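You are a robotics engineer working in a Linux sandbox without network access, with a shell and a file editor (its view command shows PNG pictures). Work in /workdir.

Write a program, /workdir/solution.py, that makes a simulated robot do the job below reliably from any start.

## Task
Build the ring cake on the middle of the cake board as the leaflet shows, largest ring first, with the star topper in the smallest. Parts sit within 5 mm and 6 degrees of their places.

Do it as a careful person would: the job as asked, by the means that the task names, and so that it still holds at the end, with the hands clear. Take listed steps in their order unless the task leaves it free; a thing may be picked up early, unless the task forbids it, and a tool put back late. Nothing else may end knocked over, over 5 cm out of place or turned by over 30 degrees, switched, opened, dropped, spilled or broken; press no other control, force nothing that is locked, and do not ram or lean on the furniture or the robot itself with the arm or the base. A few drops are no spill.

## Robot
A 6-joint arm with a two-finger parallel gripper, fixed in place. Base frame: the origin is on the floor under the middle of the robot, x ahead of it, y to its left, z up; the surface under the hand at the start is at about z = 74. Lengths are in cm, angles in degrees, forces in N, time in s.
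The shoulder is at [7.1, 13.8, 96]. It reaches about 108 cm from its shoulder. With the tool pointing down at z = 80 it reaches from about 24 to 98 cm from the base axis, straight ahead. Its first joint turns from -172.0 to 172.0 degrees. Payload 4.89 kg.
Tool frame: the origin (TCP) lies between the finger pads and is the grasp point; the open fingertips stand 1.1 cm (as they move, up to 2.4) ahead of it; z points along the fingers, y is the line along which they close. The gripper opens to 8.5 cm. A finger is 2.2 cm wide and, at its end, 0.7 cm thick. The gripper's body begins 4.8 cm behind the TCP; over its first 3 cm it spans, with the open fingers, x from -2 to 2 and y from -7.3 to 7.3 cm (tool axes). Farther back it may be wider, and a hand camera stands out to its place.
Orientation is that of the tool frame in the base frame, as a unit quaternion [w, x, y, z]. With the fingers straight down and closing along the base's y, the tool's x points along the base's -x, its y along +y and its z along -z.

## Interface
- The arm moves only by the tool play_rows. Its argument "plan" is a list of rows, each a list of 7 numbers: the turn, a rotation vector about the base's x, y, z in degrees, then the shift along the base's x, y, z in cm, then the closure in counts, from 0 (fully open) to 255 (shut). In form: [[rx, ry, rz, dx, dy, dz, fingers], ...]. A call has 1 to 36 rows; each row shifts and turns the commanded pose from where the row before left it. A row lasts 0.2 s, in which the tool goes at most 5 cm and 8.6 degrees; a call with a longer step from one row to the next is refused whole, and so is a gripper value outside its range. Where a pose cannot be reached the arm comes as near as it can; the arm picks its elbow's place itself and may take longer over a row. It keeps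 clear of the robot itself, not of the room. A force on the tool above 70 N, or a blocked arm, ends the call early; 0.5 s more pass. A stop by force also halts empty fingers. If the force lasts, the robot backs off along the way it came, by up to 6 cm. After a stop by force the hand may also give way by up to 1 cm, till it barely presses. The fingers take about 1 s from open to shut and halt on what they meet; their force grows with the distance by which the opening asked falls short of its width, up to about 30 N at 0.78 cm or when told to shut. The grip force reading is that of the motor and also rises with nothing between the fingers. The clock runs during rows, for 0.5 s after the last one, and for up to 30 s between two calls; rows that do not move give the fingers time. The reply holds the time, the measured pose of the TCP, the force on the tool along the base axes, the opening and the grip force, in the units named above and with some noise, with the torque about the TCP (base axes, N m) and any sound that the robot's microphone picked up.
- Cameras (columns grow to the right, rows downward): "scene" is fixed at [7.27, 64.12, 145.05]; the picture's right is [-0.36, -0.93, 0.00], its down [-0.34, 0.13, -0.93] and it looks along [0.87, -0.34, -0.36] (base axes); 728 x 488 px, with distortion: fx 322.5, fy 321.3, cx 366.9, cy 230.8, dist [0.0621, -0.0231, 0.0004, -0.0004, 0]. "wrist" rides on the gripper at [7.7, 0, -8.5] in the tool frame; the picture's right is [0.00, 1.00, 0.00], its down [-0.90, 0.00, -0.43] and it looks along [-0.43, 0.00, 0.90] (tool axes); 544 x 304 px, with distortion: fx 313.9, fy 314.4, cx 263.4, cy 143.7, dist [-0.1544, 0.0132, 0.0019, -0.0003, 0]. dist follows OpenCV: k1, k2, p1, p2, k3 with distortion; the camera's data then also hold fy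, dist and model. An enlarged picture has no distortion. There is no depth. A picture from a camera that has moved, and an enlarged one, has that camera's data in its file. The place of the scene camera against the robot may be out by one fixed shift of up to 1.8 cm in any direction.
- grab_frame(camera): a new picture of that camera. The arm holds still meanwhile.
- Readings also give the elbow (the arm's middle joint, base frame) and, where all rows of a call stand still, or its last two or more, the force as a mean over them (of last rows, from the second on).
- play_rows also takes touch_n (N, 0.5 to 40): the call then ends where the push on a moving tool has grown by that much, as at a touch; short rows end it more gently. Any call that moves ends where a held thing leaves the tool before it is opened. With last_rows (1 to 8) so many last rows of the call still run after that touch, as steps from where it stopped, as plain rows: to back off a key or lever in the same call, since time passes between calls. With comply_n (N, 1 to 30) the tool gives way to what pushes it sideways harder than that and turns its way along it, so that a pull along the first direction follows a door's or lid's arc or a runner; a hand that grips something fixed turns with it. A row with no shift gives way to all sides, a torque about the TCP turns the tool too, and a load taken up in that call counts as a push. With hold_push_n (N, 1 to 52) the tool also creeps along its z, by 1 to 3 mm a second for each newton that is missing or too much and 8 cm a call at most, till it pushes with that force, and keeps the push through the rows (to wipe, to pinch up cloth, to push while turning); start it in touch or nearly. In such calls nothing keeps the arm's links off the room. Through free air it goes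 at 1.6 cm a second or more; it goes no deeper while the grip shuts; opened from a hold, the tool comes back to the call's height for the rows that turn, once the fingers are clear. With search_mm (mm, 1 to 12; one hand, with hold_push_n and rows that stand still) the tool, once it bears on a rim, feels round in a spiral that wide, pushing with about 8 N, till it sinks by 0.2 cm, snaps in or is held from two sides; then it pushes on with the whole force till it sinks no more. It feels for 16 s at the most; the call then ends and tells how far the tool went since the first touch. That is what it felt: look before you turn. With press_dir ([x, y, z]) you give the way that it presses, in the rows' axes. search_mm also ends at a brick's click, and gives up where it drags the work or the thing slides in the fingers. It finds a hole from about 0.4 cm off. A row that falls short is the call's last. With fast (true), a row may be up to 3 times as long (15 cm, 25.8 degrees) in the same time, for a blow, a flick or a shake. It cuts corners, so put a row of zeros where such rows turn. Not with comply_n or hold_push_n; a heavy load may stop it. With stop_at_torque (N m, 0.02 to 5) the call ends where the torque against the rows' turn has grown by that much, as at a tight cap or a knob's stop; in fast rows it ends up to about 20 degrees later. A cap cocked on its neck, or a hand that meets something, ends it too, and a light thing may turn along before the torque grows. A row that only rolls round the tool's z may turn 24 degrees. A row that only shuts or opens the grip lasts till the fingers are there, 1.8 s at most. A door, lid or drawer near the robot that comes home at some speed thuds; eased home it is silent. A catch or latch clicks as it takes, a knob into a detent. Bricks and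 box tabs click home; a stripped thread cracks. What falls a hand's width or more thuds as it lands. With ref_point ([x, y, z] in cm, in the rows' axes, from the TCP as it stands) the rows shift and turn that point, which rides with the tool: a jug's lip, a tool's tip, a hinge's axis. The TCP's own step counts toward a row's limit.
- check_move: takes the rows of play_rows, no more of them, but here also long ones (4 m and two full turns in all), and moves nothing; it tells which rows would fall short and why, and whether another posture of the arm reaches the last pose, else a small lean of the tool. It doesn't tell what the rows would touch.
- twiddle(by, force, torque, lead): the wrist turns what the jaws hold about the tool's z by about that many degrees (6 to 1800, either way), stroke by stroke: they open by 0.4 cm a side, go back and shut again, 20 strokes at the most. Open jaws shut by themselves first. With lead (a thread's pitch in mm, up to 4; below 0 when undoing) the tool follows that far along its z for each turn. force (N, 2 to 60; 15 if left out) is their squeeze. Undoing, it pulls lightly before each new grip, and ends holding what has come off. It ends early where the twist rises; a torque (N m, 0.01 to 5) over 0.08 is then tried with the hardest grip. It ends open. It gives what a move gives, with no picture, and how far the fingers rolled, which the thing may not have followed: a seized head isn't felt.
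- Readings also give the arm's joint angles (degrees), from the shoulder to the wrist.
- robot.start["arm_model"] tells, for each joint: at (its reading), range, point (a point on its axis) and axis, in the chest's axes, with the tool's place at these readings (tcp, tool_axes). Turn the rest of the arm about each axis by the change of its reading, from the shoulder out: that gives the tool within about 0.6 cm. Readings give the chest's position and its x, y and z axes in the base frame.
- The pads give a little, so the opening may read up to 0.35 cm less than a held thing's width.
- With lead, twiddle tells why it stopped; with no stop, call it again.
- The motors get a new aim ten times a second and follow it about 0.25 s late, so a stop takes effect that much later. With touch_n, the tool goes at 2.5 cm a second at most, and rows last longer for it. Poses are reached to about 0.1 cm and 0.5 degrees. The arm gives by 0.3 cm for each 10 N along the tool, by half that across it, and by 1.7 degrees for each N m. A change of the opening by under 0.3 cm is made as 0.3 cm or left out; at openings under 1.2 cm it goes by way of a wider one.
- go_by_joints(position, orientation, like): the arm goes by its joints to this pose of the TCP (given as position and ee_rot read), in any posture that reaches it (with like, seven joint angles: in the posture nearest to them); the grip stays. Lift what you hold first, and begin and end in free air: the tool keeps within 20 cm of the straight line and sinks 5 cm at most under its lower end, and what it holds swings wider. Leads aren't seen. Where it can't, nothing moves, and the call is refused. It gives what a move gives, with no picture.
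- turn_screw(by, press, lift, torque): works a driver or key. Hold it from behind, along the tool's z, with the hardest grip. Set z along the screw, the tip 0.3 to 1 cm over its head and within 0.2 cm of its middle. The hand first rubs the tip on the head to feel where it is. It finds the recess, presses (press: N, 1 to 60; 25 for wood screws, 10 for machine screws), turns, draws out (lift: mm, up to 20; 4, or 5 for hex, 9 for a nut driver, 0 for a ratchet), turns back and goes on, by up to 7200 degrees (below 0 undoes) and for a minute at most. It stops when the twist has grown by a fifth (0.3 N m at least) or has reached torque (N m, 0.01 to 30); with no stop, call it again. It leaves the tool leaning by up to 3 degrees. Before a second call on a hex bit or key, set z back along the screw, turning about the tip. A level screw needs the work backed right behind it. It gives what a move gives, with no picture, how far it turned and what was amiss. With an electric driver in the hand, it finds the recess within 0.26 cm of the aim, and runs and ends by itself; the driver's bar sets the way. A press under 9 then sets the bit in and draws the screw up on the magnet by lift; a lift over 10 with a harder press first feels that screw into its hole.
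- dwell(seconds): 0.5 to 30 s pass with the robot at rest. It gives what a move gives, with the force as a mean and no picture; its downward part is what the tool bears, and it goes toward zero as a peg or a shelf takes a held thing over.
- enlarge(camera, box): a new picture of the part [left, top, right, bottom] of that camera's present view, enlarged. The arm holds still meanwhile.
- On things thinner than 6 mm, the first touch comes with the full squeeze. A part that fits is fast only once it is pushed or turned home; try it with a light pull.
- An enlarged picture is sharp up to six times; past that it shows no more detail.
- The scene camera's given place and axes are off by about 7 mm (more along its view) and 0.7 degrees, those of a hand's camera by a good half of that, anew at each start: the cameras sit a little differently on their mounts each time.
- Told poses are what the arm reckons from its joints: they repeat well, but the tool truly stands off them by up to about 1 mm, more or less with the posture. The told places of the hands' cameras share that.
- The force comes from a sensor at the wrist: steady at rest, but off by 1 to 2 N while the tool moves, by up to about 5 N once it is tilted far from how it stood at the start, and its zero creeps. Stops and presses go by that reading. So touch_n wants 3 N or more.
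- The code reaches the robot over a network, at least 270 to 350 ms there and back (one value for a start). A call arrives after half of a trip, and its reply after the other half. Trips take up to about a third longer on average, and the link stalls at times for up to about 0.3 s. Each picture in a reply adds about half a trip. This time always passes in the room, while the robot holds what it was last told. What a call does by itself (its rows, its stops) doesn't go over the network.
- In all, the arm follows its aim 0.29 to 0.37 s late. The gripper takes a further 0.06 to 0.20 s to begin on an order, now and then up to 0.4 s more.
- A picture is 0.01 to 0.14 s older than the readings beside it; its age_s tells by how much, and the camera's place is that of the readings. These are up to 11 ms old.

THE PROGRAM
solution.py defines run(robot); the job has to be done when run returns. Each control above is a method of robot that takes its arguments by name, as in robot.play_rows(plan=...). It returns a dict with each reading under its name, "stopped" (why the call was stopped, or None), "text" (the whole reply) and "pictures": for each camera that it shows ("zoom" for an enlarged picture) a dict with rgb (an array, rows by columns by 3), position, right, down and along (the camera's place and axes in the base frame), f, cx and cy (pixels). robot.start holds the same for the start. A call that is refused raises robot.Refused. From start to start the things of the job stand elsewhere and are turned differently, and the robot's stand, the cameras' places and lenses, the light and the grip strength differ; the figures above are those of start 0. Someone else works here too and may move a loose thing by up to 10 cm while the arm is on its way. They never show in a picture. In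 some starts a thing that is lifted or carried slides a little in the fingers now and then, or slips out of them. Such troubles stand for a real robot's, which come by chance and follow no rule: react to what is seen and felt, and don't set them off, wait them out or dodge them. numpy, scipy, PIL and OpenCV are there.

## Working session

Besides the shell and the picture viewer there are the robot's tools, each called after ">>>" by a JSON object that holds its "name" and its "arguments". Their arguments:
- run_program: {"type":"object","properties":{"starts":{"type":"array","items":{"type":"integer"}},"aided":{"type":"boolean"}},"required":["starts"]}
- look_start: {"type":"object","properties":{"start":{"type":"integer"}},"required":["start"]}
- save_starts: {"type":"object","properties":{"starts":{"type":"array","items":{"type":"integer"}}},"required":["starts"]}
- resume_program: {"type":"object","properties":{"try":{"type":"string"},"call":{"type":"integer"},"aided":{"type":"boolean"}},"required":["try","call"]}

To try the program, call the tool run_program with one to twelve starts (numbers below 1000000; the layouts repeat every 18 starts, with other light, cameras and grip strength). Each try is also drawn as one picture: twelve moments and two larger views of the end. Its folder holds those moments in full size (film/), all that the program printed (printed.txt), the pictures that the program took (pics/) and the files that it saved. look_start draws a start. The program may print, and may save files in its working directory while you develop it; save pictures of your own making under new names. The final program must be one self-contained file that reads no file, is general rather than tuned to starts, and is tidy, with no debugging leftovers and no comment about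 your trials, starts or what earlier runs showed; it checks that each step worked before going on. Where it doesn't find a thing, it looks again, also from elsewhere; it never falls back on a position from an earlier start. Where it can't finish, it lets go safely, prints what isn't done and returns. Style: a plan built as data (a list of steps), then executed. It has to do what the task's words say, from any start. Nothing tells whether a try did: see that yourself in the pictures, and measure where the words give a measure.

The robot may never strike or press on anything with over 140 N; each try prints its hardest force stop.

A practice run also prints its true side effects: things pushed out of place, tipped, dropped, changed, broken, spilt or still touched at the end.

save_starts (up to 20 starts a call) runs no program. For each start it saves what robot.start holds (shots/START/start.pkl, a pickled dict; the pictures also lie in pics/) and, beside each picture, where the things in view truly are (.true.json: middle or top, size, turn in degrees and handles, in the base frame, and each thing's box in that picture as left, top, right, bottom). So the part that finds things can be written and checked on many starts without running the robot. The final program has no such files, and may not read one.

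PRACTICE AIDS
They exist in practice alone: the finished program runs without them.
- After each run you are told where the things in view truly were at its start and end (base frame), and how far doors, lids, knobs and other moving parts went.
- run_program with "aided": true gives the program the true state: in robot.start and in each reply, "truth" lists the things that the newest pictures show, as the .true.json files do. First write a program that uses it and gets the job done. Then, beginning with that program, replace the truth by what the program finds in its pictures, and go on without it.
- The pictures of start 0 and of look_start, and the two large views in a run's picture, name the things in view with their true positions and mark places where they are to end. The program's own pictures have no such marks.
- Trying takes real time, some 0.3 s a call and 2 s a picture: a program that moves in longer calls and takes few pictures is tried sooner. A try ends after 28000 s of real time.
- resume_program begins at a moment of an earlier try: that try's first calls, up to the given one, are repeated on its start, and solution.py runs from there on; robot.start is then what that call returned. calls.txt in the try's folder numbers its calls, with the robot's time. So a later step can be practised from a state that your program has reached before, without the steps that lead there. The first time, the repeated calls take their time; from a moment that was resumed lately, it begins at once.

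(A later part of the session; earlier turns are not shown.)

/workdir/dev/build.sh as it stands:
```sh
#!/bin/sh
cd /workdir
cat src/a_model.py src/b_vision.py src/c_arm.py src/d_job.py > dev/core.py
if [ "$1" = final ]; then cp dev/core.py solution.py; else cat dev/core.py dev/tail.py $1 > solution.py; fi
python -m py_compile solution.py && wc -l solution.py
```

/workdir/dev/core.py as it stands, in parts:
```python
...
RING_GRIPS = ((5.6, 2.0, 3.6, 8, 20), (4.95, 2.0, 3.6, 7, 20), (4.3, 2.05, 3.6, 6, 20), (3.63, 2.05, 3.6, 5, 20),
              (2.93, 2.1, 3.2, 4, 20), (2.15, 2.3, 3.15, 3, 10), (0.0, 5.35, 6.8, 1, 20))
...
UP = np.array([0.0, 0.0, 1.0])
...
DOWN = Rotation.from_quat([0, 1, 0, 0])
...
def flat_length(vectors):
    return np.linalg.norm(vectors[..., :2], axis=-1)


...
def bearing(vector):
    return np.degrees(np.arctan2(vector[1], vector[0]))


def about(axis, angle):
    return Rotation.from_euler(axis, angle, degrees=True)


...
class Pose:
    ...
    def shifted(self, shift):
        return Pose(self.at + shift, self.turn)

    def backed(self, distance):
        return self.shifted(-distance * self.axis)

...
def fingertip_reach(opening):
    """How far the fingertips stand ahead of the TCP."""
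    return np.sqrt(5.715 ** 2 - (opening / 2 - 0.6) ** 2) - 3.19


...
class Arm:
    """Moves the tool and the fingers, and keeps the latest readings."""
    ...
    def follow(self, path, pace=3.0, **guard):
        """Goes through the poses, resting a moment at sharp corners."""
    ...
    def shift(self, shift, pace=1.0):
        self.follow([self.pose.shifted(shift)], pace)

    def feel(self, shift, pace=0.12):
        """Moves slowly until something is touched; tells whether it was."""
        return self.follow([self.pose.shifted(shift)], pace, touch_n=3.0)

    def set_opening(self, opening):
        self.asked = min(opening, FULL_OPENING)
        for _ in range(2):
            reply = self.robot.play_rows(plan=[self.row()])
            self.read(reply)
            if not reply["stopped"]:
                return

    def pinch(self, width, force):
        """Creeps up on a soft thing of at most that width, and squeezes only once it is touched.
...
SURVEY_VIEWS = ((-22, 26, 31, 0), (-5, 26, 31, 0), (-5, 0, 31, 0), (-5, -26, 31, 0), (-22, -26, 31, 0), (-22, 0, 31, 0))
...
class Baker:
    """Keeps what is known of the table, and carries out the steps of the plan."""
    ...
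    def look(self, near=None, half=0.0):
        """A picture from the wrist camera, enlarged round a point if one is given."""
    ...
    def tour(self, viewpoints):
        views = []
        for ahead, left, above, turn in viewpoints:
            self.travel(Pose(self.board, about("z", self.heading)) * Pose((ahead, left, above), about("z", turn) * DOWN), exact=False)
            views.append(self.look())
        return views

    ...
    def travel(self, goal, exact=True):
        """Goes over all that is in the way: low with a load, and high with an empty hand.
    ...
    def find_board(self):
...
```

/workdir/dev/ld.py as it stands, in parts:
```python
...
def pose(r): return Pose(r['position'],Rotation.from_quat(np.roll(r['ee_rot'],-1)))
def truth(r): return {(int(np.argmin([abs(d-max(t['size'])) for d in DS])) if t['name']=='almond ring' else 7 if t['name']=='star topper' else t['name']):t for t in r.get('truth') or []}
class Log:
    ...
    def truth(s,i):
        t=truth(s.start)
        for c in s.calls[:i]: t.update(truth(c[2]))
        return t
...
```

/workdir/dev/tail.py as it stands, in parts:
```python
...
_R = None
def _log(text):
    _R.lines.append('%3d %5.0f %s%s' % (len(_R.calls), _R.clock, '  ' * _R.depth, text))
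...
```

```bash
cd /workdir; cat > dev/exp6.py <<'EOF'

def _run(robot):
    import random
    arm = Arm(robot); b = Baker(robot); b.arm = arm
    b.find_board(); b.tour(SURVEY_VIEWS)
    rng = random.Random(int(abs(b.board[0] * 1000)))
    C = lambda k: np.array(_R.truth[k]['centre'], float)
    tally = collections.Counter(); pops = []
    def do(f, *a):
        try: return f(*a)
        except Mishap as e: _log('   caught %s' % e)
    def tool(c, yaw, size, gap):
        r, w = RING_GRIPS[size][:2]
        return Pose(c, about('z', yaw)) * Pose((0, r, gap - 0.75), DOWN).backed(fingertip_reach(w - 0.3))
    for low, up in ((1, 2), (3, 4), (0, 5)):
        if up == 5: low, up = 0, None
        if up is None: break
        c = C(low); yaw0 = bearing(c - arm.shoulder)
        arm.set_opening(0); b.travel(Pose((*c[:2], 78.5), about('z', yaw0) * DOWN)); b.look(); c = C(low); arm.follow([Pose((*c[:2], 77.5), arm.pose.turn)])
        arm.feel(-2 * UP, 0.15); arm.shift(0.5 * UP); arm.feel(-1 * UP, 0.033); table = arm.pose.at[2] - fingertip_reach(0) + 0.04
        arm.shift(5 * UP); _, width, opening, force, _ = RING_GRIPS[up]
        arm.set_opening(opening)
        g = tool(np.r_[C(up)[:2], table + 0.75], yaw0, up, 0.3); b.travel(g.backed(3)); b.look()
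        g = tool(np.r_[C(up)[:2], table + 0.75], yaw0, up, 0.3); arm.follow([g.backed(3)]); arm.follow([g], 0.5)
        arm.pinch(width, 1); w = arm.asked + 0.07; arm.set_opening(arm.asked - 0.31); arm.shift(3 * UP)
        s = tool(np.r_[C(low)[:2], table + 2.25], yaw0, up, 0.3)
        arm.follow([s.shifted(1.5 * UP)], 2); arm.follow([s], 0.2)
        for _ in range(3): arm.set_opening(arm.asked + 0.33)
        yaw = yaw0
        for n in range(36):
            mode = 'ABCD'[(n + low // 2) % 4]
            gap = 0.17 if mode in 'AD' else 0.35
            if _R.truth[up]['tilt'] > 2 or flat_length(C(up) - C(low)) > 0.8: break
            arm.follow([tool(np.r_[C(up)[:2], table + 2.25], yaw, up, gap)], 0.3)
            try:
                arm.pinch(w, 1); w = arm.asked + 0.07
                while arm.squeeze < force: arm.set_opening(arm.asked - 0.31)
                grip = arm.squeeze
                arm.shift(0.6 * UP, 0.3)
                yaw = yaw0 + rng.uniform(-25, 25)
                s = tool(np.r_[C(low)[:2] + [rng.uniform(-.1, .1), rng.uniform(-.1, .1)], table + 2.25], yaw, up, gap)
                s = s * Pose(turn=Rotation.from_rotvec([rng.uniform(-.8, .8), rng.uniform(-.8, .8), 0], degrees=True))
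                arm.follow([s.shifted(0.6 * UP)], 1.0)
                was = C(low)
                if mode == 'B': arm.follow([s.shifted(0.03 * UP)], 0.1)
                else: arm.feel((s.at[2] - 0.4 - arm.pose.at[2]) * UP, 0.1)
            except Mishap as e:
                _log('lost %s' % e); break
            d0 = np.linalg.norm(C(low) - was); tip = arm.pose.at[2] - fingertip_reach(arm.opening) - table - 1.5
            if mode in 'BD':
                arm.set_opening(arm.asked + 0.31); arm.set_opening(arm.asked + 0.36)
                if arm.squeeze > 0.4: arm.set_opening(arm.asked + 0.36)
            arm.set_opening(w + 1.0)
            d = np.linalg.norm(C(low) - was); tally[mode] += 1
            _log('CYC %s %d tip %.2f grip %.1f moved %.1f %.1f' % (mode, up, tip, grip, d0, d))
            if d > 0.25: pops.append((mode, up, round(tip, 2), round(d0, 1), round(d, 1)))
        do(arm.shift, 8 * UP)
    print(dict(tally), pops)
EOF
dev/build.sh dev/exp6.py
```

```text
1378 solution.py
```

>>> {"name": "run_program", "arguments": {"starts": [1,3,7,11,14,19,5,6], "aided": true}}

```text
start 1: the program ran to its end; ended at 116 s after 59 calls; force stops 0; side effects: none; picture: runs/019_start1/film.png
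truly, at the start (base frame, cm): cake board middle [90.0, -18.0, 74.6], turned -90.0 degrees; almond ring middle [99.0, 0.6, 74.7], turned 176.0 degrees; almond ring middle [94.8, -37.5, 74.7], turned 29.0 degrees; almond ring middle [77.0, -33.7, 74.7], turned 94.0 degrees; almond ring middle [82.4, -1.5, 74.7], turned 96.0 degrees; almond ring middle [75.1, -20.0, 74.7], turned 96.0 degrees; almond ring middle [87.3, 12.8, 74.7], turned 6.0 degrees; almond ring middle [70.9, -7.6, 74.7], turned -166.0 degrees; star topper middle [76.0, -47.5, 78.0], turned -157.0 degrees
truly, at the end (base frame, cm): cake board middle [90.0, -18.0, 74.6], turned -90.0 degrees; almond ring middle [99.0, 0.6, 74.7], turned 176.0 degrees; almond ring middle [94.8, -37.5, 74.7], turned 29.0 degrees; almond ring middle [77.0, -33.7, 74.7], turned 94.0 degrees; almond ring middle [82.4, -1.5, 74.7], turned 96.0 degrees; almond ring middle [75.1, -20.0, 74.7], turned 96.0 degrees; almond ring middle [87.3, 12.8, 74.7], turned 6.0 degrees; almond ring middle [70.9, -7.6, 74.7], turned -166.0 degrees; star topper middle [76.0, -47.5, 78.0], turned -157.0 degrees; topper rest middle [84.5, -45.2, 74.8], turned 0.0 degrees; leaflet middle [118.8, -23.7, 87.3], turned -92.0 degrees
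Traceback (most recent call last):
  File "solution.py", line 1315, in run
    try: _run(_R)
         ~~~~^^^^
  File "solution.py", line 1345, in _run
    arm.pinch(width, 1); w = arm.asked + 0.07; arm.set_opening(arm.asked - 0.31); arm.shift(3 * UP)
    ~~~~~~~~~^^^^^^^^^^
  File "solution.py", line 1292, in g
    try: r = f(*a, **k)
             ~^^^^^^^^^
  File "solution.py", line 696, in pinch
    raise Mishap("the fingers found nothing to hold")
<run_path>.Mishap: the fingers found nothing to hold

takes 0 ['pinch[2.05]@59:the fingers found nothing to hold'] 109s

start 3: the program ran to its end; ended at 247 s after 138 calls; force stops 0; side effects: none; picture: runs/019_start3/film.png
truly, at the start (base frame, cm): cake board middle [40.3, -58.7, 74.6], turned -135.0 degrees; almond ring middle [61.4, -50.3, 74.7], turned -50.0 degrees; almond ring middle [31.5, -80.0, 74.7], turned -28.0 degrees; almond ring middle [19.0, -62.2, 74.7], turned 23.0 degrees; almond ring middle [44.8, -38.8, 74.7], turned 51.0 degrees; almond ring middle [26.2, -48.8, 74.7], turned 79.0 degrees; almond ring middle [53.5, -32.0, 74.7], turned 53.0 degrees; almond ring middle [32.4, -37.5, 74.7], turned 139.0 degrees; star topper middle [9.8, -77.7, 78.0], turned 178.0 degrees
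truly, at the end (base frame, cm): cake board middle [40.3, -58.7, 74.6], turned -135.0 degrees; almond ring middle [61.4, -50.3, 74.7], turned -50.0 degrees; almond ring middle [35.0, -78.5, 74.7], turned -64.0 degrees; almond ring middle [31.5, -79.8, 76.2], turned 4.0 degrees; almond ring middle [48.5, -37.7, 74.7], turned 102.0 degrees; almond ring middle [44.6, -39.0, 76.0], turned 80.0 degrees; almond ring middle [54.0, -31.1, 74.7], turned 47.0 degrees; almond ring middle [32.4, -37.5, 74.7], turned 139.0 degrees; star topper middle [9.8, -77.7, 78.0], turned 178.0 degrees; red tape gun middle [67.5, -24.9, 76.9], turned -45.0 degrees
truly, parts that move: brown carton right bottom flap turns from 90 (shut) to 0 (open) degrees: -0 at the start, -0 to -0 on the way, -0 at the end
{'A': 2, 'B': 1, 'C': 1, 'D': 1} [('A', 2, 0.2, 0.0, 3.8), ('A', 4, 0.1, 3.9, 3.9)]
takes 0 [] 301s

start 7: the program ran to its end; ended at 1241 s after 733 calls; force stops 0; side effects: none; picture: runs/019_start7/film.png
truly, at the start (base frame, cm): cake board middle [79.1, -17.2, 74.6], turned -97.0 degrees; almond ring middle [79.9, 1.0, 74.7], turned 6.0 degrees; almond ring middle [80.5, -37.3, 74.7], turned 24.0 degrees; almond ring middle [59.2, -38.5, 74.7], turned 56.0 degrees; almond ring middle [63.0, -1.5, 74.7], turned 93.0 degrees; almond ring middle [60.8, -21.6, 74.7], turned 125.0 degrees; almond ring middle [60.0, 10.4, 74.7], turned 159.0 degrees; almond ring middle [57.0, -11.5, 74.7], turned -174.0 degrees; star topper middle [67.3, -52.6, 78.0], turned -97.0 degrees
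truly, at the end (base frame, cm): cake board middle [79.1, -16.8, 74.6], turned -95.0 degrees; almond ring middle [79.9, 1.0, 74.7], turned 6.0 degrees; almond ring middle [86.4, -29.5, 74.7], turned 4.0 degrees; almond ring middle [83.2, -35.1, 75.8], turned 43.0 degrees; almond ring middle [52.7, -2.3, 74.7], turned 91.0 degrees; almond ring middle [52.7, -2.5, 76.2], turned 127.0 degrees; almond ring middle [60.0, 10.4, 74.7], turned 159.0 degrees; almond ring middle [57.0, -11.5, 74.7], turned -174.0 degrees; red tape gun middle [70.4, 25.0, 76.9], turned 0.0 degrees
truly, parts that move: brown carton right wall turns from 90 (shut) to 0 (open) degrees: 2 at the start, 2 to 2 on the way, 2 at the end; brown carton right bottom flap turns from 90 (shut) to 0 (open) degrees: -0 at the start, -0 to -0 on the way, -0 at the end
{'A': 13, 'B': 13, 'C': 13, 'D': 13} [('D', 2, 0.14, 6.3, 6.3)]
takes 0 [] 1562s

start 11: the program ran to its end; ended at 1245 s after 754 calls; force stops 0; side effects: none; picture: runs/019_start11/film.png
truly, at the start (base frame, cm): cake board middle [40.3, -51.6, 74.6], turned -135.0 degrees; almond ring middle [56.9, -41.6, 74.7], turned -43.0 degrees; almond ring middle [33.1, -73.8, 74.7], turned 8.0 degrees; almond ring middle [21.3, -56.0, 74.7], turned 32.0 degrees; almond ring middle [42.9, -31.5, 74.7], turned 45.0 degrees; almond ring middle [26.2, -41.7, 74.7], turned 79.0 degrees; almond ring middle [50.6, -22.5, 74.7], turned 122.0 degrees; almond ring middle [34.6, -36.6, 74.7], turned 141.0 degrees; star topper middle [23.5, -82.2, 78.0], turned -3.0 degrees; red tape gun middle [67.5, -17.9, 76.9], turned -45.0 degrees; brown carton right bottom flap middle [73.4, 3.0, 74.4], turned to -0.0 degrees (shut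 90.0, open 0.0); brown carton right wall middle [79.2, -2.8, 74.4], turned to 2.0 degrees (shut 90.0, open 0.0); brown carton back bottom flap middle [75.6, 5.8, 75.1], turned to 0.0 degrees (shut 90.0, open 0.0); brown carton back wall middle [81.7, -0.3, 75.1], turned to 178.0 degrees (shut 90.0, open 0.0); brown carton right top flap middle [85.0, -8.6, 74.4], turned to -0.0 degrees (shut 90.0, open 0.0); brown carton back top flap middle [87.8, -6.4, 75.1], turned to 0.0 degrees (shut 90.0, open 0.0)
truly, at the end (base frame, cm): cake board middle [40.3, -51.6, 74.6], turned -135.0 degrees; almond ring middle [56.9, -41.6, 74.7], turned -43.0 degrees; almond ring middle [32.6, -73.7, 74.7], turned 4.0 degrees; almond ring middle [32.5, -73.7, 76.2], turned 43.0 degrees; almond ring middle [42.6, -32.0, 74.7], turned 45.0 degrees; almond ring middle [42.6, -32.2, 76.2], turned 96.0 degrees; almond ring middle [50.6, -22.5, 74.7], turned 122.0 degrees; almond ring middle [34.6, -36.6, 74.7], turned 141.0 degrees; star topper middle [23.5, -82.2, 78.0], turned -3.0 degrees; red tape gun middle [67.5, -17.9, 76.9], turned -45.0 degrees; leaflet middle [67.9, -62.8, 87.3], turned -144.0 degrees
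truly, parts that move: brown carton right bottom flap turns from 90 (shut) to 0 (open) degrees: -0 at the start, -0 to -0 on the way, -0 at the end; brown carton right wall turns from 90 (shut) to 0 (open) degrees: 2 at the start, 2 to 2 on the way, 2 at the end; brown carton back bottom flap turns from 90 (shut) to 0 (open) degrees: 0 at the start, 0 to 0 on the way, 0 at the end; brown carton back wall turns from 90 (shut) to 0 (open) degrees: 178 at the start, 178 to 178 on the way, 178 at the end; brown carton right top flap turns from 90 (shut) to 0 (open) degrees: -0 at the start, -0 to -0 on the way, -0 at the end; brown carton back top flap turns from 90 (shut) to 0 (open) degrees: 0 at the start, 0 to 0 on the way, 0 at the end
{'A': 14, 'B': 14, 'C': 13, 'D': 13} []
takes 0 ['play@272:stopped in row 5: the held thing left th'] 1535s

start 14: the program ran to its end; ended at 828 s after 477 calls; force stops 1, the hardest at 70 N; side effects: none; picture: runs/019_start14/film.png
truly, at the start (base frame, cm): cake board middle [71.1, -7.4, 74.6], turned -84.0 degrees; almond ring middle [75.3, 11.7, 74.7], turned 3.0 degrees; almond ring middle [73.5, -26.5, 74.7], turned 31.0 degrees; almond ring middle [58.0, -25.5, 74.7], turned 62.0 degrees; almond ring middle [58.0, 8.5, 74.7], turned 93.0 degrees; almond ring middle [54.4, -11.0, 74.7], turned 125.0 degrees; almond ring middle [52.6, 17.3, 74.7], turned 176.0 degrees; almond ring middle [53.0, -1.2, 74.7], turned -173.0 degrees; star topper middle [62.8, -43.9, 78.0], turned 120.0 degrees; topper rest middle [64.5, -35.2, 74.8], turned 0.0 degrees
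truly, at the end (base frame, cm): cake board middle [71.1, -7.4, 74.6], turned -84.0 degrees; almond ring middle [75.3, 11.7, 74.7], turned 3.0 degrees; almond ring middle [78.7, -19.5, 74.7], turned 130.0 degrees; almond ring middle [58.9, 4.9, 75.9], turned 100.0 degrees; almond ring middle [58.0, 8.5, 74.7], turned 93.0 degrees; almond ring middle [54.4, -11.0, 74.7], turned 125.0 degrees; almond ring middle [52.6, 17.3, 74.7], turned 176.0 degrees; almond ring middle [53.0, -1.2, 74.7], turned -173.0 degrees; star topper middle [62.8, -43.9, 78.0], turned 120.0 degrees; leaflet middle [94.4, 0.4, 87.3], turned -89.0 degrees
Traceback (most recent call last):
  File "solution.py", line 1315, in run
    try: _run(_R)
         ~~~~^^^^
  File "solution.py", line 1345, in _run
    arm.pinch(width, 1); w = arm.asked + 0.07; arm.set_opening(arm.asked - 0.31); arm.shift(3 * UP)
    ~~~~~~~~~^^^^^^^^^^
  File "solution.py", line 1292, in g
    try: r = f(*a, **k)
             ~^^^^^^^^^
  File "solution.py", line 696, in pinch
    raise Mishap("the fingers found nothing to hold")
<run_path>.Mishap: the fingers found nothing to hold

takes 0 ['play@431:stopped in row 10: the force on the tool', 'pinch[2.1]@477:the fingers found nothing to hold'] 1045s

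start 19: the program ran to its end; ended at 115 s after 59 calls; force stops 0; side effects: none; picture: runs/019_start19/film.png
truly, at the start (base frame, cm): cake board middle [90.0, -18.0, 74.6], turned -90.0 degrees; almond ring middle [99.0, 0.6, 74.7], turned 176.0 degrees; almond ring middle [94.8, -37.5, 74.7], turned 29.0 degrees; almond ring middle [77.0, -33.7, 74.7], turned 94.0 degrees; almond ring middle [82.4, -1.5, 74.7], turned 96.0 degrees; almond ring middle [75.1, -20.0, 74.7], turned 96.0 degrees; almond ring middle [87.3, 12.8, 74.7], turned 6.0 degrees; almond ring middle [70.9, -7.6, 74.7], turned -166.0 degrees; star topper middle [76.0, -47.5, 78.0], turned -157.0 degrees
truly, at the end (base frame, cm): cake board middle [90.0, -18.0, 74.6], turned -90.0 degrees; almond ring middle [99.0, 0.6, 74.7], turned 176.0 degrees; almond ring middle [94.8, -37.5, 74.7], turned 29.0 degrees; almond ring middle [77.0, -33.7, 74.7], turned 94.0 degrees; almond ring middle [82.4, -1.5, 74.7], turned 96.0 degrees; almond ring middle [75.1, -20.0, 74.7], turned 96.0 degrees; almond ring middle [87.3, 12.8, 74.7], turned 6.0 degrees; almond ring middle [70.9, -7.6, 74.7], turned -166.0 degrees; star topper middle [76.0, -47.5, 78.0], turned -157.0 degrees; topper rest middle [84.5, -45.2, 74.8], turned 0.0 degrees; leaflet middle [118.8, -23.7, 87.3], turned -92.0 degrees
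truly, parts that move: brown carton right bottom flap turns from 90 (shut) to 0 (open) degrees: -0 at the start, -0 to -0 on the way, -0 at the end
Traceback (most recent call last):
  File "solution.py", line 1315, in run
    try: _run(_R)
         ~~~~^^^^
  File "solution.py", line 1345, in _run
    arm.pinch(width, 1); w = arm.asked + 0.07; arm.set_opening(arm.asked - 0.31); arm.shift(3 * UP)
    ~~~~~~~~~^^^^^^^^^^
  File "solution.py", line 1292, in g
    try: r = f(*a, **k)
             ~^^^^^^^^^
  File "solution.py", line 696, in pinch
    raise Mishap("the fingers found nothing to hold")
<run_path>.Mishap: the fingers found nothing to hold

takes 0 ['pinch[2.05]@59:the fingers found nothing to hold'] 105s

start 5: the program ran to its end; ended at 260 s after 142 calls; force stops 0; side effects: none; picture: runs/019_start5/film.png
truly, at the start (base frame, cm): cake board middle [75.0, -18.0, 74.6], turned -90.0 degrees; almond ring middle [79.4, 2.8, 74.7], turned -8.0 degrees; almond ring middle [81.2, -36.4, 74.7], turned 40.0 degrees; almond ring middle [63.0, -35.5, 74.7], turned 62.0 degrees; almond ring middle [63.0, -1.5, 74.7], turned 93.0 degrees; almond ring middle [58.0, -21.0, 74.7], turned 124.0 degrees; almond ring middle [59.2, 9.2, 74.7], turned 136.0 degrees; almond ring middle [57.2, -11.2, 74.7], turned -167.0 degrees; star topper middle [69.3, -53.0, 78.0], turned 38.0 degrees
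truly, at the end (base frame, cm): cake board middle [75.0, -18.0, 74.6], turned -90.0 degrees; almond ring middle [79.4, 2.8, 74.7], turned -8.0 degrees; almond ring middle [87.5, -34.9, 74.7], turned -8.0 degrees; almond ring middle [80.9, -36.5, 75.8], turned 70.0 degrees; almond ring middle [63.0, 0.1, 74.7], turned 112.0 degrees; almond ring middle [62.8, -1.6, 76.2], turned 124.0 degrees; almond ring middle [59.2, 9.2, 74.7], turned 136.0 degrees; almond ring middle [57.2, -11.2, 74.7], turned -167.0 degrees; star topper middle [69.3, -53.0, 78.0], turned 38.0 degrees; red tape gun middle [70.4, 25.0, 76.9], turned 0.0 degrees; brown carton right bottom flap middle [59.8, 44.0, 74.4], turned to -0.0 degrees (shut 90.0, open 0.0)
truly, parts that move: brown carton right bottom flap turns from 90 (shut) to 0 (open) degrees: -0 at the start, -0 to -0 on the way, -0 at the end
{'A': 2, 'B': 1, 'C': 1, 'D': 1} [('A', 2, 0.72, 3.3, 6.5), ('A', 4, 0.14, 1.6, 1.6)]
takes 0 [] 326s

start 6: the program ran to its end; ended at 245 s after 139 calls; force stops 1, the hardest at 70 N; side effects: none; picture: runs/019_start6/film.png
truly, at the start (base frame, cm): cake board middle [79.1, -11.9, 74.6], turned -88.0 degrees; almond ring middle [83.8, 10.6, 74.7], turned 1.0 degrees; almond ring middle [83.5, -31.5, 74.7], turned 31.0 degrees; almond ring middle [68.0, -30.5, 74.7], turned 62.0 degrees; almond ring middle [65.4, 4.9, 74.7], turned 89.0 degrees; almond ring middle [63.0, -16.0, 74.7], turned 124.0 degrees; almond ring middle [65.0, 16.0, 74.7], turned 88.0 degrees; almond ring middle [65.5, -5.4, 74.7], turned -161.0 degrees; star topper middle [66.2, -45.6, 78.0], turned -71.0 degrees
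truly, at the end (base frame, cm): cake board middle [79.1, -11.9, 74.6], turned -88.0 degrees; almond ring middle [83.8, 10.6, 74.7], turned 1.0 degrees; almond ring middle [90.1, -14.7, 75.5], turned -100.0 degrees; almond ring middle [65.1, 2.9, 76.2], turned 83.0 degrees; almond ring middle [65.5, 4.9, 74.7], turned 89.0 degrees; almond ring middle [63.0, -16.0, 74.7], turned 124.0 degrees; almond ring middle [65.0, 16.0, 74.7], turned 88.0 degrees; almond ring middle [65.5, -5.9, 74.7], turned -161.0 degrees; star topper middle [66.2, -45.6, 78.0], turned -71.0 degrees; leaflet middle [106.6, -14.4, 87.3], turned -82.0 degrees
truly, parts that move: brown carton right bottom flap turns from 90 (shut) to 0 (open) degrees: -0 at the start, -0 to -0 on the way, -0 at the end
Traceback (most recent call last):
  File "solution.py", line 1315, in run
    try: _run(_R)
         ~~~~^^^^
  File "solution.py", line 1345, in _run
    arm.pinch(width, 1); w = arm.asked + 0.07; arm.set_opening(arm.asked - 0.31); arm.shift(3 * UP)
    ~~~~~~~~~^^^^^^^^^^
  File "solution.py", line 1292, in g
    try: r = f(*a, **k)
             ~^^^^^^^^^
  File "solution.py", line 696, in pinch
    raise Mishap("the fingers found nothing to hold")
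<run_path>.Mishap: the fingers found nothing to hold

takes 0 ['play@93:stopped in row 1: the force on the tool ', 'pinch[2.1]@139:the fingers found nothing to hold'] 272s
```

```bash
cd /workdir; ls; ls dev runs; wc -l src/*; grep "CYC\|!!\|lost" runs/019_start{14,6,5,11}/log.txt | cut -c1-220 | tail -120
```

```text
__pycache__
dev
overview.py
pics
runs
shots
solution.py
src
start0
dev:
F.sh
aided1.py
aided2.py
base.py
build.sh
calls.py
col.py
col2.py
core.py
core_v1.py
exp1.py
exp2.py
exp3.py
exp4.py
exp5.py
exp6.py
ld.py
mont.py
round.py
src_v1
t1.py
t2.py
t3.py
t4.py
t5.py
t6.py
t6b.py
t7.py
t8.py
t9.py
tail.py
u1.py
u2.py
u3.py
u4.py
v1.py
v2.py
v3.py
v4.py
vis.py

runs:
002_start1
003_start5
004_start5
005_start5
006_start0
006_start10
006_start14
006_start16
006_start6
006_start9
007_start14
008_start14
009_start14
010_start14
011_start0
011_start1
011_start10
011_start14
012_start1
012_start14
013_start0
013_start1
013_start10
013_start19
014_start1
014_start10
014_start19
015_start1
015_start10
016_start1
017_start1
018_start0
018_start1
018_start11
018_start14
018_start3
018_start7
019_start1
019_start11
019_start14
019_start19
019_start3
019_start5
019_start6
019_start7
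  169 src/a_model.py
  411 src/b_vision.py
  127 src/c_arm.py
  551 src/d_job.py
 1258 total
runs/019_start14/log.txt: 56   107 CYC A 2 tip 0.14 grip 7.0 moved 0.0 0.0
runs/019_start14/log.txt: 68   127 CYC B 2 tip 0.39 grip 7.0 moved 0.0 0.0
runs/019_start14/log.txt: 82   151 CYC C 2 tip 0.34 grip 9.1 moved 0.0 0.0
runs/019_start14/log.txt: 92   168 CYC D 2 tip 0.16 grip 6.4 moved 0.0 0.0
runs/019_start14/log.txt:104   188 CYC A 2 tip 0.18 grip 7.3 moved 0.0 0.0
runs/019_start14/log.txt:118   212 CYC B 2 tip 0.40 grip 8.9 moved 0.0 0.0
runs/019_start14/log.txt:128   230 CYC C 2 tip 0.30 grip 7.1 moved 0.0 0.0
runs/019_start14/log.txt:142   253 CYC D 2 tip 0.18 grip 8.4 moved 0.0 0.0
runs/019_start14/log.txt:156   278 CYC A 2 tip 0.11 grip 9.0 moved 0.0 0.0
runs/019_start14/log.txt:168   298 CYC B 2 tip 0.46 grip 7.9 moved 0.0 0.0
runs/019_start14/log.txt:180   318 CYC C 2 tip 0.35 grip 7.7 moved 0.0 0.0
runs/019_start14/log.txt:192   339 CYC D 2 tip 0.12 grip 6.8 moved 0.0 0.0
runs/019_start14/log.txt:204   358 CYC A 2 tip 0.23 grip 7.9 moved 0.0 0.0
runs/019_start14/log.txt:218   382 CYC B 2 tip 0.41 grip 8.5 moved 0.0 0.0
runs/019_start14/log.txt:228   399 CYC C 2 tip 0.31 grip 7.0 moved 0.0 0.0
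runs/019_start14/log.txt:242   422 CYC D 2 tip 0.12 grip 6.8 moved 0.0 0.0
runs/019_start14/log.txt:254   442 CYC A 2 tip 0.21 grip 8.6 moved 0.0 0.0
runs/019_start14/log.txt:268   467 CYC B 2 tip 0.38 grip 8.4 moved 0.0 0.0
runs/019_start14/log.txt:278   484 CYC C 2 tip 0.34 grip 6.4 moved 0.0 0.0
runs/019_start14/log.txt:294   510 CYC D 2 tip 0.17 grip 8.9 moved 0.0 0.0
runs/019_start14/log.txt:304   528 CYC A 2 tip 0.17 grip 6.6 moved 0.0 0.0
runs/019_start14/log.txt:318   551 CYC B 2 tip 0.46 grip 8.1 moved 0.0 0.0
runs/019_start14/log.txt:330   571 CYC C 2 tip 0.32 grip 7.1 moved 0.0 0.0
runs/019_start14/log.txt:342   591 CYC D 2 tip 0.12 grip 7.1 moved 0.1 0.1
runs/019_start14/log.txt:354   611 CYC A 2 tip 0.12 grip 7.1 moved 0.0 0.0
runs/019_start14/log.txt:370   638 CYC B 2 tip 0.40 grip 8.2 moved 0.0 0.0
runs/019_start14/log.txt:380   655 CYC C 2 tip 0.24 grip 6.9 moved 0.0 0.0
runs/019_start14/log.txt:394   680 CYC D 2 tip 0.13 grip 8.4 moved 0.0 0.0
runs/019_start14/log.txt:404   697 CYC A 2 tip 0.28 grip 6.6 moved 0.1 0.1
runs/019_start14/log.txt:422   728 CYC B 2 tip 0.45 grip 8.5 moved 0.0 0.0
runs/019_start14/log.txt:431   743 !! stopped in row 10: the force on the tool passed its limit at 70 N (the readings are from after the stop); the commanded pose is now the measured one None []
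runs/019_start14/log.txt:431   743 lost stopped in row 10: the force on the tool passed its limit at 70 N (the readings are from after the stop); the commanded pose is now the measured one
runs/019_start6/log.txt: 58   108 CYC A 2 tip 0.09 grip 6.4 moved 0.0 0.0
runs/019_start6/log.txt: 74   135 CYC B 2 tip 0.40 grip 7.0 moved 0.0 0.0
runs/019_start6/log.txt: 82   148 CYC C 2 tip 0.27 grip 6.6 moved 0.3 0.3
runs/019_start6/log.txt: 93   165 !! stopped in row 1: the force on the tool passed its limit at 70 N (the readings are from after the stop); the commanded pose is now the measured one None []
runs/019_start6/log.txt: 93   165 lost stopped in row 1: the force on the tool passed its limit at 70 N (the readings are from after the stop); the commanded pose is now the measured one
runs/019_start5/log.txt: 58   109 CYC A 2 tip 0.72 grip 6.7 moved 3.3 6.5
runs/019_start5/log.txt:101   190 CYC B 4 tip 0.42 grip 5.1 moved 0.0 0.0
runs/019_start5/log.txt:113   210 CYC C 4 tip 0.33 grip 6.1 moved 0.0 0.0
runs/019_start5/log.txt:131   241 CYC D 4 tip 0.10 grip 6.5 moved 0.0 0.0
runs/019_start5/log.txt:141   257 CYC A 4 tip 0.14 grip 6.4 moved 1.6 1.6
runs/019_start11/log.txt: 60   112 CYC A 2 tip 0.19 grip 11.2 moved 0.1 0.1
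runs/019_start11/log.txt: 74   135 CYC B 2 tip 0.39 grip 15.4 moved 0.0 0.1
runs/019_start11/log.txt: 82   147 CYC C 2 tip 0.36 grip 11.2 moved 0.0 0.0
runs/019_start11/log.txt: 94   167 CYC D 2 tip 0.15 grip 12.9 moved 0.0 0.0
runs/019_start11/log.txt:106   187 CYC A 2 tip 0.14 grip 11.5 moved 0.0 0.0
runs/019_start11/log.txt:118   206 CYC B 2 tip 0.41 grip 11.9 moved 0.0 0.0
runs/019_start11/log.txt:128   223 CYC C 2 tip 0.28 grip 14.3 moved 0.0 0.0
runs/019_start11/log.txt:142   246 CYC D 2 tip 0.16 grip 14.3 moved 0.0 0.0
runs/019_start11/log.txt:150   258 CYC A 2 tip 0.14 grip 10.5 moved 0.0 0.0
runs/019_start11/log.txt:164   280 CYC B 2 tip 0.45 grip 10.3 moved 0.0 0.0
runs/019_start11/log.txt:178   302 CYC C 2 tip 0.32 grip 15.0 moved 0.0 0.0
runs/019_start11/log.txt:190   322 CYC D 2 tip 0.12 grip 14.3 moved 0.0 0.0
runs/019_start11/log.txt:202   342 CYC A 2 tip 0.17 grip 14.2 moved 0.0 0.0
runs/019_start11/log.txt:214   361 CYC B 2 tip 0.43 grip 10.8 moved 0.0 0.0
runs/019_start11/log.txt:228   384 CYC C 2 tip 0.32 grip 15.5 moved 0.0 0.0
runs/019_start11/log.txt:240   403 CYC D 2 tip 0.08 grip 11.4 moved 0.0 0.0
runs/019_start11/log.txt:254   426 CYC A 2 tip 0.19 grip 15.3 moved 0.0 0.0
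runs/019_start11/log.txt:266   445 CYC B 2 tip 0.39 grip 14.2 moved 0.0 0.1
runs/019_start11/log.txt:272   454 !! stopped in row 5: the held thing left the tool; the commanded pose is now the measured one None []
runs/019_start11/log.txt:272   454 lost stopped in row 5: the held thing left the tool; the commanded pose is now the measured one
runs/019_start11/log.txt:317   536 CYC B 4 tip 0.39 grip 14.4 moved 0.0 0.0
runs/019_start11/log.txt:331   559 CYC C 4 tip 0.24 grip 14.5 moved 0.0 0.0
runs/019_start11/log.txt:343   579 CYC D 4 tip 0.12 grip 14.6 moved 0.0 0.0
runs/019_start11/log.txt:355   598 CYC A 4 tip 0.29 grip 13.9 moved 0.0 0.0
runs/019_start11/log.txt:367   616 CYC B 4 tip 0.34 grip 11.1 moved 0.0 0.0
runs/019_start11/log.txt:377   632 CYC C 4 tip 0.33 grip 11.8 moved 0.0 0.0
runs/019_start11/log.txt:391   655 CYC D 4 tip 0.20 grip 14.1 moved 0.0 0.0
runs/019_start11/log.txt:405   677 CYC A 4 tip 0.22 grip 14.9 moved 0.0 0.0
runs/019_start11/log.txt:419   699 CYC B 4 tip 0.40 grip 15.6 moved 0.0 0.0
runs/019_start11/log.txt:431   718 CYC C 4 tip 0.40 grip 14.6 moved 0.0 0.0
runs/019_start11/log.txt:443   738 CYC D 4 tip 0.19 grip 14.5 moved 0.0 0.0
runs/019_start11/log.txt:451   751 CYC A 4 tip 0.17 grip 10.8 moved 0.0 0.0
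runs/019_start11/log.txt:465   774 CYC B 4 tip 0.44 grip 11.5 moved 0.0 0.0
runs/019_start11/log.txt:479   796 CYC C 4 tip 0.26 grip 15.0 moved 0.0 0.0
runs/019_start11/log.txt:491   816 CYC D 4 tip 0.16 grip 14.8 moved 0.0 0.1
runs/019_start11/log.txt:503   837 CYC A 4 tip 0.12 grip 14.6 moved 0.0 0.0
runs/019_start11/log.txt:515   855 CYC B 4 tip 0.46 grip 11.2 moved 0.0 0.0
runs/019_start11/log.txt:527   876 CYC C 4 tip 0.37 grip 12.7 moved 0.0 0.0
runs/019_start11/log.txt:541   899 CYC D 4 tip 0.14 grip 14.1 moved 0.0 0.0
runs/019_start11/log.txt:553   919 CYC A 4 tip 0.11 grip 14.7 moved 0.0 0.0
runs/019_start11/log.txt:565   938 CYC B 4 tip 0.39 grip 11.8 moved 0.0 0.0
runs/019_start11/log.txt:579   961 CYC C 4 tip 0.44 grip 14.7 moved 0.0 0.0
runs/019_start11/log.txt:591   980 CYC D 4 tip 0.15 grip 15.0 moved 0.0 0.0
runs/019_start11/log.txt:603  1000 CYC A 4 tip 0.16 grip 13.9 moved 0.0 0.0
runs/019_start11/log.txt:615  1018 CYC B 4 tip 0.43 grip 10.7 moved 0.0 0.0
runs/019_start11/log.txt:625  1034 CYC C 4 tip 0.33 grip 10.9 moved 0.1 0.1
runs/019_start11/log.txt:639  1057 CYC D 4 tip 0.14 grip 14.6 moved 0.0 0.0
runs/019_start11/log.txt:647  1070 CYC A 4 tip 0.15 grip 10.1 moved 0.0 0.0
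runs/019_start11/log.txt:665  1100 CYC B 4 tip 0.37 grip 14.5 moved 0.0 0.0
runs/019_start11/log.txt:677  1119 CYC C 4 tip 0.33 grip 15.2 moved 0.0 0.0
runs/019_start11/log.txt:689  1139 CYC D 4 tip 0.16 grip 11.7 moved 0.0 0.0
runs/019_start11/log.txt:701  1159 CYC A 4 tip 0.15 grip 14.1 moved 0.0 0.0
runs/019_start11/log.txt:713  1178 CYC B 4 tip 0.34 grip 11.1 moved 0.0 0.0
runs/019_start11/log.txt:727  1200 CYC C 4 tip 0.31 grip 11.5 moved 0.0 0.0
runs/019_start11/log.txt:739  1219 CYC D 4 tip 0.17 grip 14.1 moved 0.0 0.0
runs/019_start11/log.txt:753  1242 CYC A 4 tip 0.19 grip 14.1 moved 0.0 0.0
```

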